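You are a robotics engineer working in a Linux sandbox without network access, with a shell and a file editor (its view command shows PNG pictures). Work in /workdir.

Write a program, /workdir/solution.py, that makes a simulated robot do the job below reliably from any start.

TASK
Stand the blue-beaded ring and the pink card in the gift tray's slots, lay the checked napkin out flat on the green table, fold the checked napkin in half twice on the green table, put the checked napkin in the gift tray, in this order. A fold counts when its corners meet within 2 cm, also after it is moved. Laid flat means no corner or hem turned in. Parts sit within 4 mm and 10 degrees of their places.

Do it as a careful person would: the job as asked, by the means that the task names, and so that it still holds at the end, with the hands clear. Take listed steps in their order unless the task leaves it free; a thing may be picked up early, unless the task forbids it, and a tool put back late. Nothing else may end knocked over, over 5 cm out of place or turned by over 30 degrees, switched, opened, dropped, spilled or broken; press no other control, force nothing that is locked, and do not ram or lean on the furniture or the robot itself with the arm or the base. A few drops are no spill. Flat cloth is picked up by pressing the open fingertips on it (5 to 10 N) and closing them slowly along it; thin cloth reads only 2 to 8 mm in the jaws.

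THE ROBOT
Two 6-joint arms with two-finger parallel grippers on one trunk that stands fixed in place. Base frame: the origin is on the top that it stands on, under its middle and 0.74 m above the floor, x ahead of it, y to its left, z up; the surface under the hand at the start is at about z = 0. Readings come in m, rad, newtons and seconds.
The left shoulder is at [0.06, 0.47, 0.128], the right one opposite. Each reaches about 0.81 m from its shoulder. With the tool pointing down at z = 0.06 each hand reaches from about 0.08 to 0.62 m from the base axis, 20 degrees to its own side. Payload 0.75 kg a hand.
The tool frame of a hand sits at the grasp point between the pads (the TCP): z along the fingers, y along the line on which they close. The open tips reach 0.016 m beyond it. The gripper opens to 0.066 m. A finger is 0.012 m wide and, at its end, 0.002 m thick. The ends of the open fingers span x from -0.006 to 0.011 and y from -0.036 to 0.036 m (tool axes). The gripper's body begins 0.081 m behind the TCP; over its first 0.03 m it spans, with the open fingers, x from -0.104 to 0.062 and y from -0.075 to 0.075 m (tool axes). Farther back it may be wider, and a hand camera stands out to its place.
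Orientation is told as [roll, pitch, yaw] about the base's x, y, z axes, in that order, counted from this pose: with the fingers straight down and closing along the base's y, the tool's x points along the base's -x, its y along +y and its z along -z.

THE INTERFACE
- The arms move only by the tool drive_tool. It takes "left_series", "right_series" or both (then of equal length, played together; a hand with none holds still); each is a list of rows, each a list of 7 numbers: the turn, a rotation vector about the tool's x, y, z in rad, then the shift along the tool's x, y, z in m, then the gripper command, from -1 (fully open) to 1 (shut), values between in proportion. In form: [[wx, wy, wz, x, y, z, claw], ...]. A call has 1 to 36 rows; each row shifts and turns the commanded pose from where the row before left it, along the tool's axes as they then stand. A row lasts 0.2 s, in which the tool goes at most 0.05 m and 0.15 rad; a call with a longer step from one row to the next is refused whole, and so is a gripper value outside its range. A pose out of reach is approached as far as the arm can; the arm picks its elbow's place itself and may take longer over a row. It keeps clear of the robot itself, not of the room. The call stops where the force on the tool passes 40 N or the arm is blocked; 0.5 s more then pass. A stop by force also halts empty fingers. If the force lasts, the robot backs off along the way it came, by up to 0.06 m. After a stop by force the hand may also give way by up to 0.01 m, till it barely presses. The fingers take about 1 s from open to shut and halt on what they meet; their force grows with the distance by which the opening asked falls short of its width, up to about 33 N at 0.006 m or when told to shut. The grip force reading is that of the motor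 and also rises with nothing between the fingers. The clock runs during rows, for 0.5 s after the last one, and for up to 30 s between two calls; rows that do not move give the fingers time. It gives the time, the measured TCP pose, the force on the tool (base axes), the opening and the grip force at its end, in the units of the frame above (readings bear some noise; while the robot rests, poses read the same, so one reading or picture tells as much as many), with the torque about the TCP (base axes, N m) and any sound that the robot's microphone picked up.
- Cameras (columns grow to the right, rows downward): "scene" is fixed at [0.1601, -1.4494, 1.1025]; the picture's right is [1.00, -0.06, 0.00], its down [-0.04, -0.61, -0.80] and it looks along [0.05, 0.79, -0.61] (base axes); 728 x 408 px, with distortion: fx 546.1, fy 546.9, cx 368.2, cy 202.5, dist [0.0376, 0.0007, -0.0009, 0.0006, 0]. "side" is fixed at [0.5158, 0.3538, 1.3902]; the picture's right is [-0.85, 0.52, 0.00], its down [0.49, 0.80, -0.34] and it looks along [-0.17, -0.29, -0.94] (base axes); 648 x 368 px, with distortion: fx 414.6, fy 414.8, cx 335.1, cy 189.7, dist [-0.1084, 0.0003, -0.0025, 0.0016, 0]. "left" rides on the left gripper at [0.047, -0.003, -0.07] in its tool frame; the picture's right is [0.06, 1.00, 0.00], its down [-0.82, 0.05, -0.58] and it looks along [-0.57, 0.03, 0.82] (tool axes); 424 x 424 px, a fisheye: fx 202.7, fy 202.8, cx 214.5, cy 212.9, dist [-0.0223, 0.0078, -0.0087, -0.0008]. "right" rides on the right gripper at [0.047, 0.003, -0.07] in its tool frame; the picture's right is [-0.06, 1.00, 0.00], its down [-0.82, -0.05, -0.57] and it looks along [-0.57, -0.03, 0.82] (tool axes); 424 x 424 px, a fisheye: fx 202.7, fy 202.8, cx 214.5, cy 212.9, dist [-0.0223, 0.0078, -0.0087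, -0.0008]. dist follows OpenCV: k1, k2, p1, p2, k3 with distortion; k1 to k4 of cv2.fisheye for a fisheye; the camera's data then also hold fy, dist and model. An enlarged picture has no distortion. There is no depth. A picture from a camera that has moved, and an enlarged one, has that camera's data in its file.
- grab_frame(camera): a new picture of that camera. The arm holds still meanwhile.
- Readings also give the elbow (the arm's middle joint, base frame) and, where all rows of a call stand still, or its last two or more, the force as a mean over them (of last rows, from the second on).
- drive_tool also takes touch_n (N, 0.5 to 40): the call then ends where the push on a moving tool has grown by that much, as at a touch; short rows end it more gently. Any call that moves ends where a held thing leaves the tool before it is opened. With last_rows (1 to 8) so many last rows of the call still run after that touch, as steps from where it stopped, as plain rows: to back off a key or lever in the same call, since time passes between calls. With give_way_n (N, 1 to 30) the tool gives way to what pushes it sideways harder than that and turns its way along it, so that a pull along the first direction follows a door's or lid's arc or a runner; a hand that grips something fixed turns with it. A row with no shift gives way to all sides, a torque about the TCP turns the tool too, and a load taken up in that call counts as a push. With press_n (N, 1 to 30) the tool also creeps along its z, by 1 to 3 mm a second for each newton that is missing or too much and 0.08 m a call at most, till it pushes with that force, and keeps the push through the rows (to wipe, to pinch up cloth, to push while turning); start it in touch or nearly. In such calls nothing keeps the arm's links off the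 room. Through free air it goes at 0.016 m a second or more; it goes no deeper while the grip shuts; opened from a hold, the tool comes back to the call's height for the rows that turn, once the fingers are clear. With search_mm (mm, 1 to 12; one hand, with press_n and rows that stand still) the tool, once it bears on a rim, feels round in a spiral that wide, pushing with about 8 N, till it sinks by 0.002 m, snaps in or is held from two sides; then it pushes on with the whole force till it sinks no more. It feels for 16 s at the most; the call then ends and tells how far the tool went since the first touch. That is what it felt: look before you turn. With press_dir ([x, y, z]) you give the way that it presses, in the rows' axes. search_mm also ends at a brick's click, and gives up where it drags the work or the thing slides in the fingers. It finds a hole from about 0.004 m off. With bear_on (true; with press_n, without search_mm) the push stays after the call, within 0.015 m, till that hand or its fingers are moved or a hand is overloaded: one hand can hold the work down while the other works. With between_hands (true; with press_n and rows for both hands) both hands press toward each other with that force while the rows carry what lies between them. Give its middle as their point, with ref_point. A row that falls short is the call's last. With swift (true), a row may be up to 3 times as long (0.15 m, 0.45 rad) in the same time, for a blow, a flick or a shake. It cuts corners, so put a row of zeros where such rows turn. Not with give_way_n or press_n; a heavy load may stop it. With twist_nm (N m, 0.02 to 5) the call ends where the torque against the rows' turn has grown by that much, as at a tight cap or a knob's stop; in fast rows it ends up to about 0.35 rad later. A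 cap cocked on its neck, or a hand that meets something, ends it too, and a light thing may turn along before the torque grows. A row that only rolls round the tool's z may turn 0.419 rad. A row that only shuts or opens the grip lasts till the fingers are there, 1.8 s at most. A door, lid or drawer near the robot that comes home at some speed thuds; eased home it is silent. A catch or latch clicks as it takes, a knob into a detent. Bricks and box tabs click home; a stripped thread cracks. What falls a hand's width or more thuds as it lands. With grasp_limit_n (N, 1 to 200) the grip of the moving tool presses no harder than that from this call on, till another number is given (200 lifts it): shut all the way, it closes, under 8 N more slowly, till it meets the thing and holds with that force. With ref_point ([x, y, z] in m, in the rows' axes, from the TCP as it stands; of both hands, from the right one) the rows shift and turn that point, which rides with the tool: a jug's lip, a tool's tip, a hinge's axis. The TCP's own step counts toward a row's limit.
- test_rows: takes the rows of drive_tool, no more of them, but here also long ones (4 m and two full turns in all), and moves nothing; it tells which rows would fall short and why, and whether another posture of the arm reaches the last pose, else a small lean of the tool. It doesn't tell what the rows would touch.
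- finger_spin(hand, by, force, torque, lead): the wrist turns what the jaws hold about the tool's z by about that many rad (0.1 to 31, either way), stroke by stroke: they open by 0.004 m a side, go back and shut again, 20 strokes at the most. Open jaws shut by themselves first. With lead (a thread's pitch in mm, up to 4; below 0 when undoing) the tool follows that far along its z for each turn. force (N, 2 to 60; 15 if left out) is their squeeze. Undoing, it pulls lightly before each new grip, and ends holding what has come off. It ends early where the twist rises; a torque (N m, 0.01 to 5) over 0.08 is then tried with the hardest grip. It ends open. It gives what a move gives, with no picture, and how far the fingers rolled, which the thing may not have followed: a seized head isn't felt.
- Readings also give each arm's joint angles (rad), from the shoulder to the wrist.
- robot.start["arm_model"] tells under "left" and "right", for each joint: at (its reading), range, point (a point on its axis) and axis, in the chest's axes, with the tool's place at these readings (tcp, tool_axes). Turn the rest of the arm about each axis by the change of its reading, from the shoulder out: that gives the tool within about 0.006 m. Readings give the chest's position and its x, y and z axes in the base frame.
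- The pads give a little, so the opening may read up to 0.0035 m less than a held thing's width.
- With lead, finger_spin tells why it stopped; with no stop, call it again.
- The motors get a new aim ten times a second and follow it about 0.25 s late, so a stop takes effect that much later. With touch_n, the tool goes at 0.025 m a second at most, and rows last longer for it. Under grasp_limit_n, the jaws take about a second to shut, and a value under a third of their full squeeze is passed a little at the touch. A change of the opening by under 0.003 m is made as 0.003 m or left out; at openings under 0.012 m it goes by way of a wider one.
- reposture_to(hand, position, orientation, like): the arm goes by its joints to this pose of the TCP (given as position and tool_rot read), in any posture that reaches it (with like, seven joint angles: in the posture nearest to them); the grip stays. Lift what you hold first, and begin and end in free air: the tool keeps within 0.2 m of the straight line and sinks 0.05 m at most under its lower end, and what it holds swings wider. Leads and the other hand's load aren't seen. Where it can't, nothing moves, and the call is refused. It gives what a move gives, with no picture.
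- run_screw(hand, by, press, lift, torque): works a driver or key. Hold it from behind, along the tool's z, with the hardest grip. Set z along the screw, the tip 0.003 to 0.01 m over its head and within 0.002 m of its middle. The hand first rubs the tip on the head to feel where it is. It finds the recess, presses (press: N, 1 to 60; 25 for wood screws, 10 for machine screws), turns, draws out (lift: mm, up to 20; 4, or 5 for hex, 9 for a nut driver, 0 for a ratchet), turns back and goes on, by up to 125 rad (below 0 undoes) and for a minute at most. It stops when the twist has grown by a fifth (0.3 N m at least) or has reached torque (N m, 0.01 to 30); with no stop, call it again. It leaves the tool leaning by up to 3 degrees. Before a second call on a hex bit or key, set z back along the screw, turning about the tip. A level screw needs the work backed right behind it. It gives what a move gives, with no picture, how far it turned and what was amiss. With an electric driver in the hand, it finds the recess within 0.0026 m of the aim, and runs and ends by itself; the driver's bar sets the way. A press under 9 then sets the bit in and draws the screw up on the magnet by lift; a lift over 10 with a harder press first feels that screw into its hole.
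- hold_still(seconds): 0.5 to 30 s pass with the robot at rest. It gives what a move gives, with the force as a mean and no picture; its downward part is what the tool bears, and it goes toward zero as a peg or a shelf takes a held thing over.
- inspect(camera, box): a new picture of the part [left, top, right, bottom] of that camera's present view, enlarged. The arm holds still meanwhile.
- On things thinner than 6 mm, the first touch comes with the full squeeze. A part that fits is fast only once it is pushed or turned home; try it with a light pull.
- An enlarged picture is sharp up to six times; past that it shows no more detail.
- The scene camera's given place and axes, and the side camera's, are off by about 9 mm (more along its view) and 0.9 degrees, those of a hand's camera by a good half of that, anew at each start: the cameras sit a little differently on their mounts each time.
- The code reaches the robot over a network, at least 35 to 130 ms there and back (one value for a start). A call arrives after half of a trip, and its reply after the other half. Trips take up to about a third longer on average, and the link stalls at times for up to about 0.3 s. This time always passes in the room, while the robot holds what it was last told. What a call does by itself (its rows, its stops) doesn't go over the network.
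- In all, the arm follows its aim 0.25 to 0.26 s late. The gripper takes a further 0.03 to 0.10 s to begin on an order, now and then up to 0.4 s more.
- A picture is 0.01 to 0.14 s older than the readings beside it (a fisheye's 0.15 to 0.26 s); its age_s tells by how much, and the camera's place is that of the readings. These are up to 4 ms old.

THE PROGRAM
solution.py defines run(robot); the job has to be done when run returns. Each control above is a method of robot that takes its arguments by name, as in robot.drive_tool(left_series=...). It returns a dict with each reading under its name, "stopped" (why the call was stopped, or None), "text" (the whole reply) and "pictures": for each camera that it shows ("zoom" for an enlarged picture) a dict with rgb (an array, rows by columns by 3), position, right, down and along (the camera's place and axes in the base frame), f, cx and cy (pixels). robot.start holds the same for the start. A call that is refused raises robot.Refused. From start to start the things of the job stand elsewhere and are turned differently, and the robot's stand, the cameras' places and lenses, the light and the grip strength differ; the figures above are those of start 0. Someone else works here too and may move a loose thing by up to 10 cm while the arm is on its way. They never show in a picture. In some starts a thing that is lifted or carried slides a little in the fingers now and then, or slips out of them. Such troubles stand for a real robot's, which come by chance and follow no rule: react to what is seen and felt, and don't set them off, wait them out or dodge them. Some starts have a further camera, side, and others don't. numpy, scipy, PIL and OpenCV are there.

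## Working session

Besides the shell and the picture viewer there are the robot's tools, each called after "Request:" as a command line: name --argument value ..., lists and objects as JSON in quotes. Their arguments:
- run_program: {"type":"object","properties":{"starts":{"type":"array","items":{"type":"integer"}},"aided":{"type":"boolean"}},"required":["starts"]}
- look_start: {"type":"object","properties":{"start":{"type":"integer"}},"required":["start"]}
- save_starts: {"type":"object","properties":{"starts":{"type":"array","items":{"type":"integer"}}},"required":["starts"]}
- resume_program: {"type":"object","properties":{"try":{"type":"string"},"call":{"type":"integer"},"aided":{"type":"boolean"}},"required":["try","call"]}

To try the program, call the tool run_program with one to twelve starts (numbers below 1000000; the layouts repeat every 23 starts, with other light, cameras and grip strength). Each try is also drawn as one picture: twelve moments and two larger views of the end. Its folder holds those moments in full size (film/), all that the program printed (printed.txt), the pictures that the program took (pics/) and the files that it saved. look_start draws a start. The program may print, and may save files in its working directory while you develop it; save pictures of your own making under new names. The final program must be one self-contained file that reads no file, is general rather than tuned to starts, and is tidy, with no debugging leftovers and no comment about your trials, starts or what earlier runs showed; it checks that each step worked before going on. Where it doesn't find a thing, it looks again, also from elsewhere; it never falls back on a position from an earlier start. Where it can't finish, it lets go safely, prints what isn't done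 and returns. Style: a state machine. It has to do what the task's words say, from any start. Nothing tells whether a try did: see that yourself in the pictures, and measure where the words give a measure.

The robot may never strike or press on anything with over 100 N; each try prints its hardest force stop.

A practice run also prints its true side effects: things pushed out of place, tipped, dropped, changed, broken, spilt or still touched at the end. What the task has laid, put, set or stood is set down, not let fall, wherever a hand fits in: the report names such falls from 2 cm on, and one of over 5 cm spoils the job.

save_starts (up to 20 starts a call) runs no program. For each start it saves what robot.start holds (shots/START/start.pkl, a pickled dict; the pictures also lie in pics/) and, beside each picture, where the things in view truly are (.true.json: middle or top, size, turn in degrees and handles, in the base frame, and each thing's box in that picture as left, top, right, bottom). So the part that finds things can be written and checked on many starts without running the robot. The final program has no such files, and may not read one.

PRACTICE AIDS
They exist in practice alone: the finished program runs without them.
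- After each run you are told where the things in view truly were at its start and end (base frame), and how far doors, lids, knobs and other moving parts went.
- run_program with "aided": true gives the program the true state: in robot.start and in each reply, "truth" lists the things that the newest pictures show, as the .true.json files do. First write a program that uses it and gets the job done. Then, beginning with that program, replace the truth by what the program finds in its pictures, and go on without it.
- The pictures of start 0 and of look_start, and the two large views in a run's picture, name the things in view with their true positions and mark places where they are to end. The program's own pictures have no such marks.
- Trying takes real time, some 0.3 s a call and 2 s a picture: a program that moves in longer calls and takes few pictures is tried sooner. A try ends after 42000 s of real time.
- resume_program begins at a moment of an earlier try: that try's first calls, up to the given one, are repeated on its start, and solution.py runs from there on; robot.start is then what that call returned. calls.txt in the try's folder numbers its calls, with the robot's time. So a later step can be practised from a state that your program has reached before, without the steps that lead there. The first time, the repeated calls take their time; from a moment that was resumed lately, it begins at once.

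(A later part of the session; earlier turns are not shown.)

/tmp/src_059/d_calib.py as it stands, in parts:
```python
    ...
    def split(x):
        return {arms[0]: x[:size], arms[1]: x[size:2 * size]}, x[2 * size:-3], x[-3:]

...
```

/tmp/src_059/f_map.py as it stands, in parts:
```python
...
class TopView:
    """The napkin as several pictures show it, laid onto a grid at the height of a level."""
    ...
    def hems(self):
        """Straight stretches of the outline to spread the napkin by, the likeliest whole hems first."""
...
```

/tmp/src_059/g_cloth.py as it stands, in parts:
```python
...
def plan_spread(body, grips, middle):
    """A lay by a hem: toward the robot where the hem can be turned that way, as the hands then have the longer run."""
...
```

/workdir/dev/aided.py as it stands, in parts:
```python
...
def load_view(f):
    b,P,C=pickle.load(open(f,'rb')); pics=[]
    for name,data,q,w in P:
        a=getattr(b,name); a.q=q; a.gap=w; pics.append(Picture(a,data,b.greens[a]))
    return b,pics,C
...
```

View /workdir/pics/m.png

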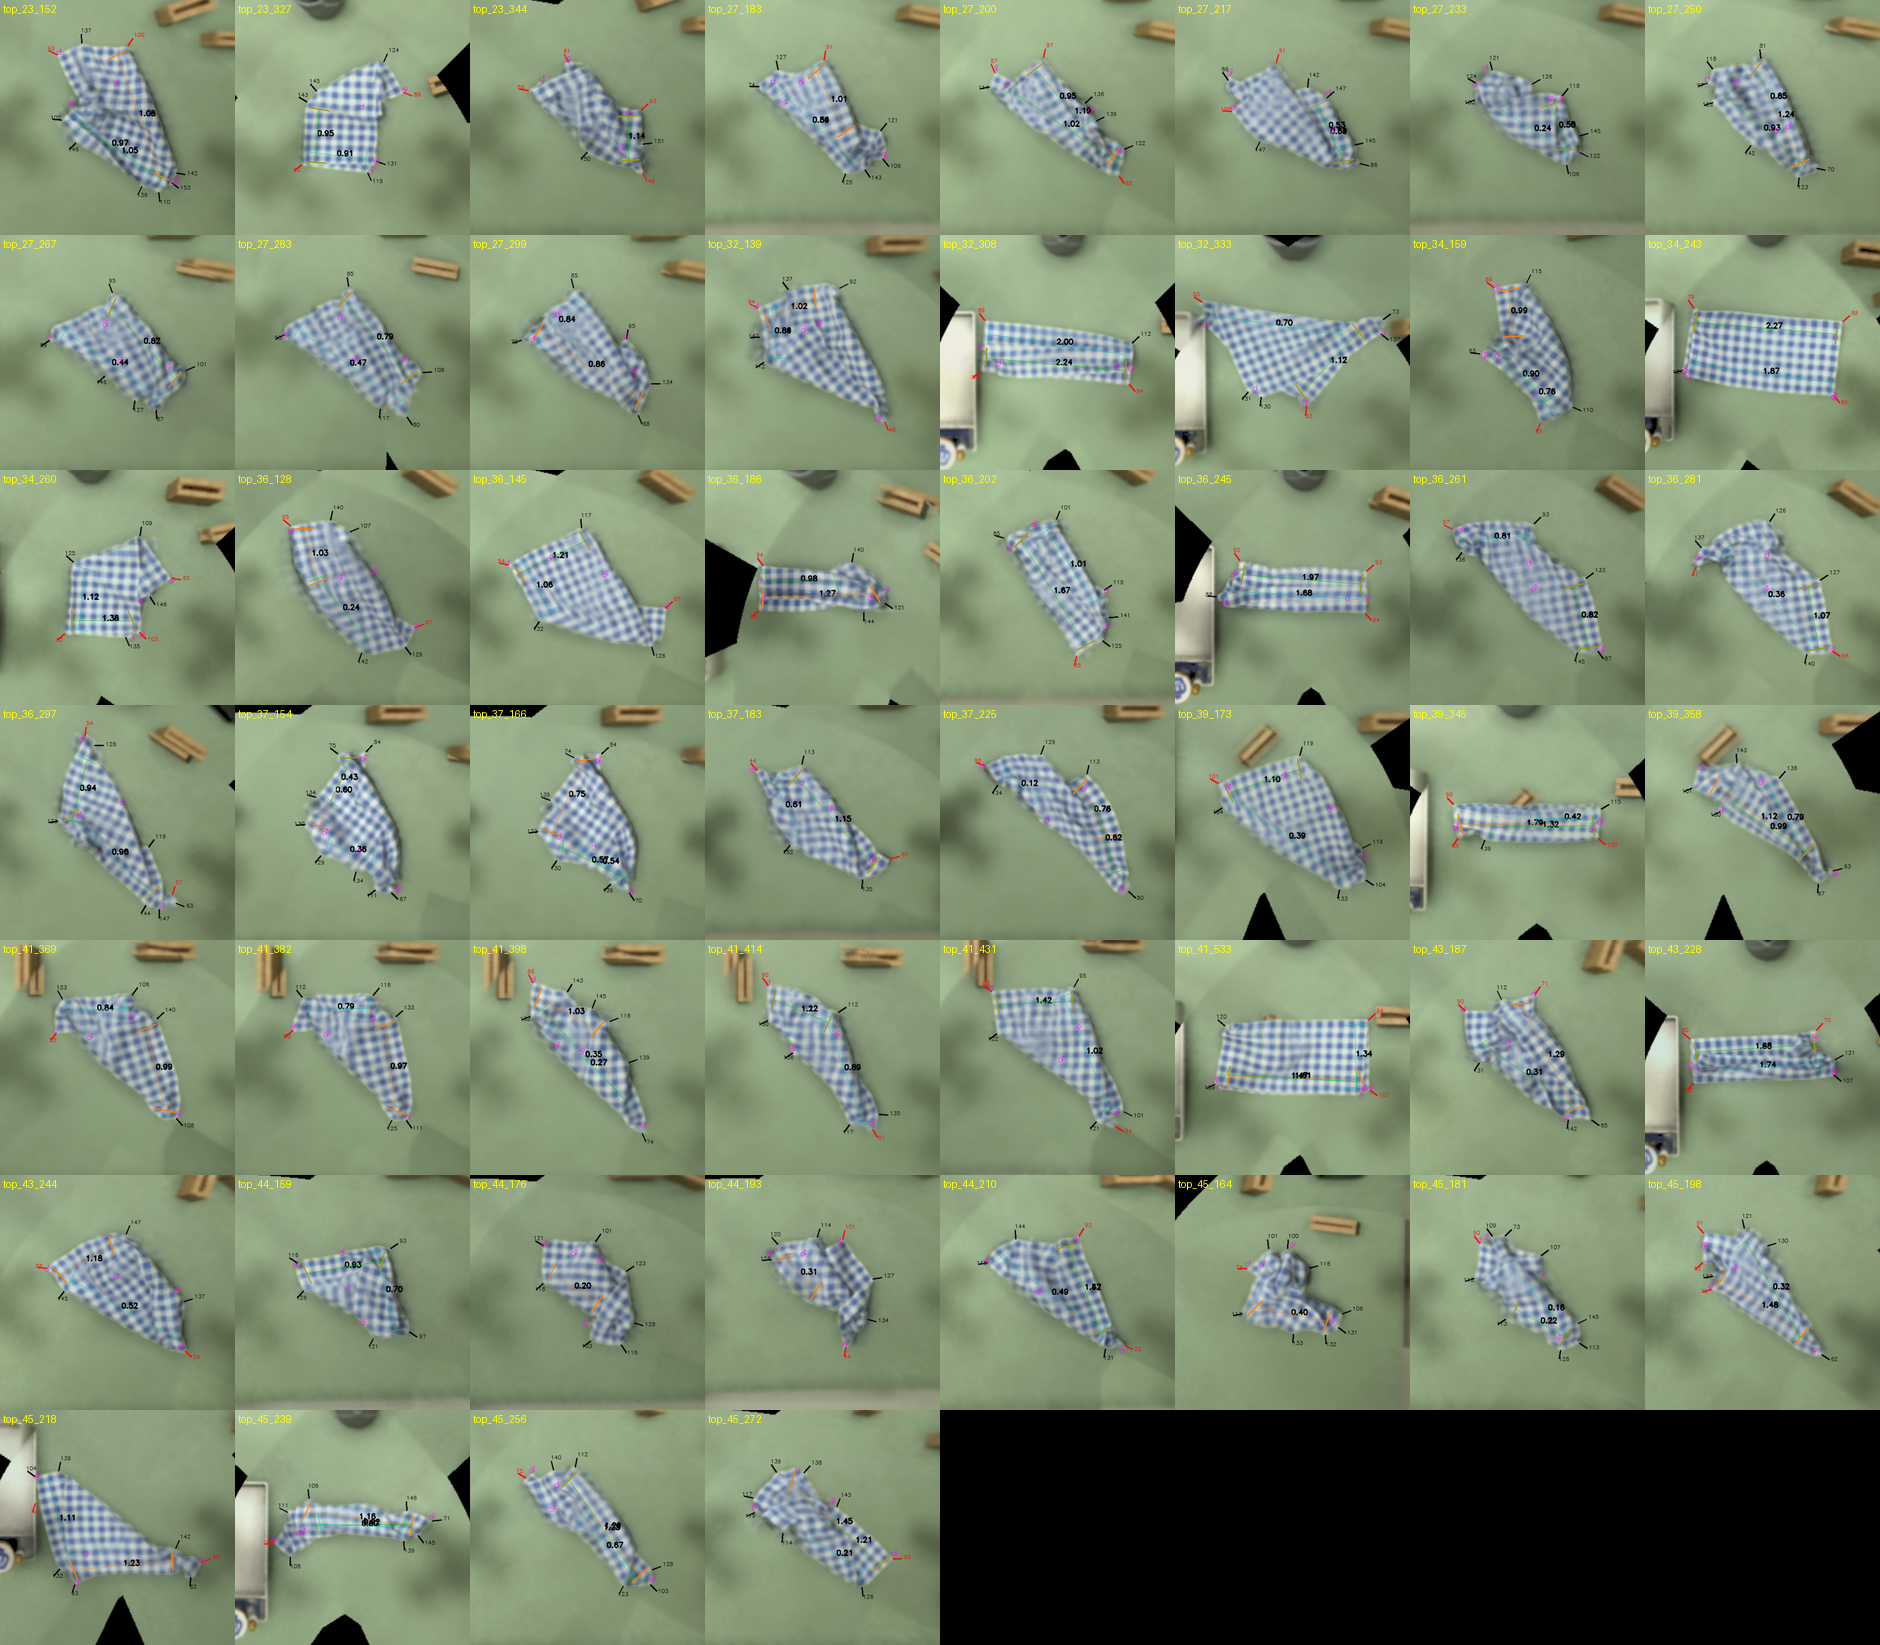

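```bash
cd /workdir; cat > /tmp/t_f2.py <<'E'
import sys; sys.path[:0]=['/workdir','/workdir/dev','/workdir/src']
from job import *
import re,g_cloth
from multiprocessing import Pool
def one(a):
    s,n,o=a
    b,pics,C=load_view(f'/workdir/runs/032_start{s}/v/{n:03d}_top.pkl'); tv=TopView(pics,b.room); out=[]
    for h in tv.hems()[:4]:
        if h.merit<0.5: break
        why=Counter(); nopt=[0]
        def first_lay(options):
            nopt[0]=len(options)
            for _,arguments in sorted(options,key=lambda o:o[0])[:14]:
                try: return Lay(*arguments)
                except NoWay as e:
                    m=re.findall(r'\[([-\d., ]+)\]',str(e)); why['lay' if not m else 'z%.1f'%float(m[0].split(',')[2])]+=1
        g_cloth.first_lay=first_lay
        t=time.time(); lay=plan_spread(b,h.grips,tv.middle)
        out.append('%.2f:%s'%(h.merit,'OK' if lay else 'n%d%s'%(nopt[0],dict(why))))
        if lay: break
    return f'{s} {n} {o} '+' '.join(out)
jobs=[]
for s in (23,27,32,34,36,37,39,41,43,44,45):
    first=True
    for l in open(f'/workdir/runs/032_start{s}/out.txt'):
        m=re.match(r' (\d+) NAP area (\S+).*open (\S+)',l)
        if not m: continue
        if first: first=False; continue
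        if float(m[3])<=0.55: jobs.append((s,int(m[1]),m[3]))
if __name__=='__main__':
    for r in Pool(2).imap(one,jobs): print(r)
E
export OMP_NUM_THREADS=1 OPENBLAS_NUM_THREADS=1; time python /tmp/t_f2.py
```

```text
23 152 0.48 1.08:OK
23 178 0.55 1.71:n0{} 1.71:n0{} 1.54:n7{'lay': 7} 1.31:n7{'lay': 4, 'z0.3': 3}
23 309 0.51 2.33:OK
23 327 0.33 0.95:n13{'z0.3': 4, 'z0.1': 4, 'z0.4': 1, 'z0.0': 4} 0.95:n13{'z0.3': 4, 'z0.1': 4, 'z0.4': 1, 'z0.0': 4} 0.91:n7{'lay': 7} 0.91:n7{'lay': 7}
23 344 0.28 1.14:n0{} 1.14:n0{}
27 183 0.31 1.01:n7{'lay': 7} 0.64:OK
27 200 0.30 1.19:OK
27 217 0.35 0.64:n0{} 0.59:n0{} 0.53:n0{}
27 233 0.26 0.55:n0{} 0.50:n0{}
27 250 0.30 1.24:OK
27 267 0.34 0.87:OK
27 283 0.36 0.79:OK
27 299 0.35 0.86:OK
32 139 0.44 1.02:OK
32 308 0.34 2.24:n7{'lay': 7} 2.24:n7{'lay': 7} 2.00:OK
32 333 0.47 1.17:OK
34 159 0.32 0.99:n7{'z0.1': 4, 'z0.0': 3} 0.90:OK
34 243 0.49 2.27:OK
34 260 0.32 1.38:n7{'lay': 7} 1.38:n7{'lay': 7} 1.12:n14{'z0.3': 4, 'z0.1': 4, 'z0.4': 5, 'z0.0': 1} 1.12:n14{'z0.3': 4, 'z0.1': 4, 'z0.4': 5, 'z0.0': 1}
36 128 0.40 1.03:n9{'z0.0': 2, 'z0.4': 5, 'lay': 2}
36 145 0.46 1.21:OK
36 186 0.24 1.27:n7{'lay': 7} 0.98:OK
36 202 0.33 1.67:n7{'lay': 7} 1.67:n7{'lay': 7} 1.01:OK
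36 225 0.52 1.66:n0{} 1.66:n0{} 1.59:OK
36 245 0.28 1.97:OK
36 261 0.43 0.82:n0{} 0.82:n0{} 0.81:OK
36 281 0.42 1.07:n0{} 1.07:n0{}
36 297 0.37 0.96:n7{'lay': 7} 0.94:n1{'z0.0': 1} 0.90:n7{'lay': 7} 0.90:n7{'lay': 7}
37 154 0.35 0.60:n0{}
37 166 0.36 0.75:n0{} 0.57:n0{} 0.54:n0{}
37 183 0.33 1.15:OK
37 208 0.52 1.28:n7{'lay': 7} 1.28:n7{'lay': 7} 0.76:n12{'z0.3': 9, 'z0.1': 3}
37 225 0.38 0.76:OK
39 173 0.47 1.10:OK
39 345 0.23 1.79:OK
39 358 0.31 1.12:OK
41 369 0.37 0.99:n0{} 0.84:n7{'lay': 7} 0.84:n7{'lay': 7} 0.63:n0{}
41 382 0.36 0.97:n0{} 0.79:n7{'lay': 7} 0.79:n7{'lay': 7}
41 398 0.32 1.03:n7{'lay': 7}
41 414 0.30 1.22:n7{'lay': 7} 1.12:n7{'lay': 7} 0.89:OK
41 431 0.39 1.42:n7{'lay': 7} 1.42:n7{'lay': 7} 1.02:OK
41 533 0.49 1.61:OK
43 187 0.37 1.29:OK
43 228 0.28 1.93:OK
43 244 0.40 1.18:OK
44 159 0.28 0.93:OK
44 176 0.28 
44 193 0.27 
44 210 0.33 1.52:OK
45 164 0.23 
45 181 0.27 
45 198 0.32 1.48:OK
45 218 0.41 1.23:OK
45 239 0.22 1.16:OK
45 256 0.29 1.29:OK
45 272 0.34 1.45:OK
real	1m26.432s
user	2m47.362s
sys	0m2.576s
```

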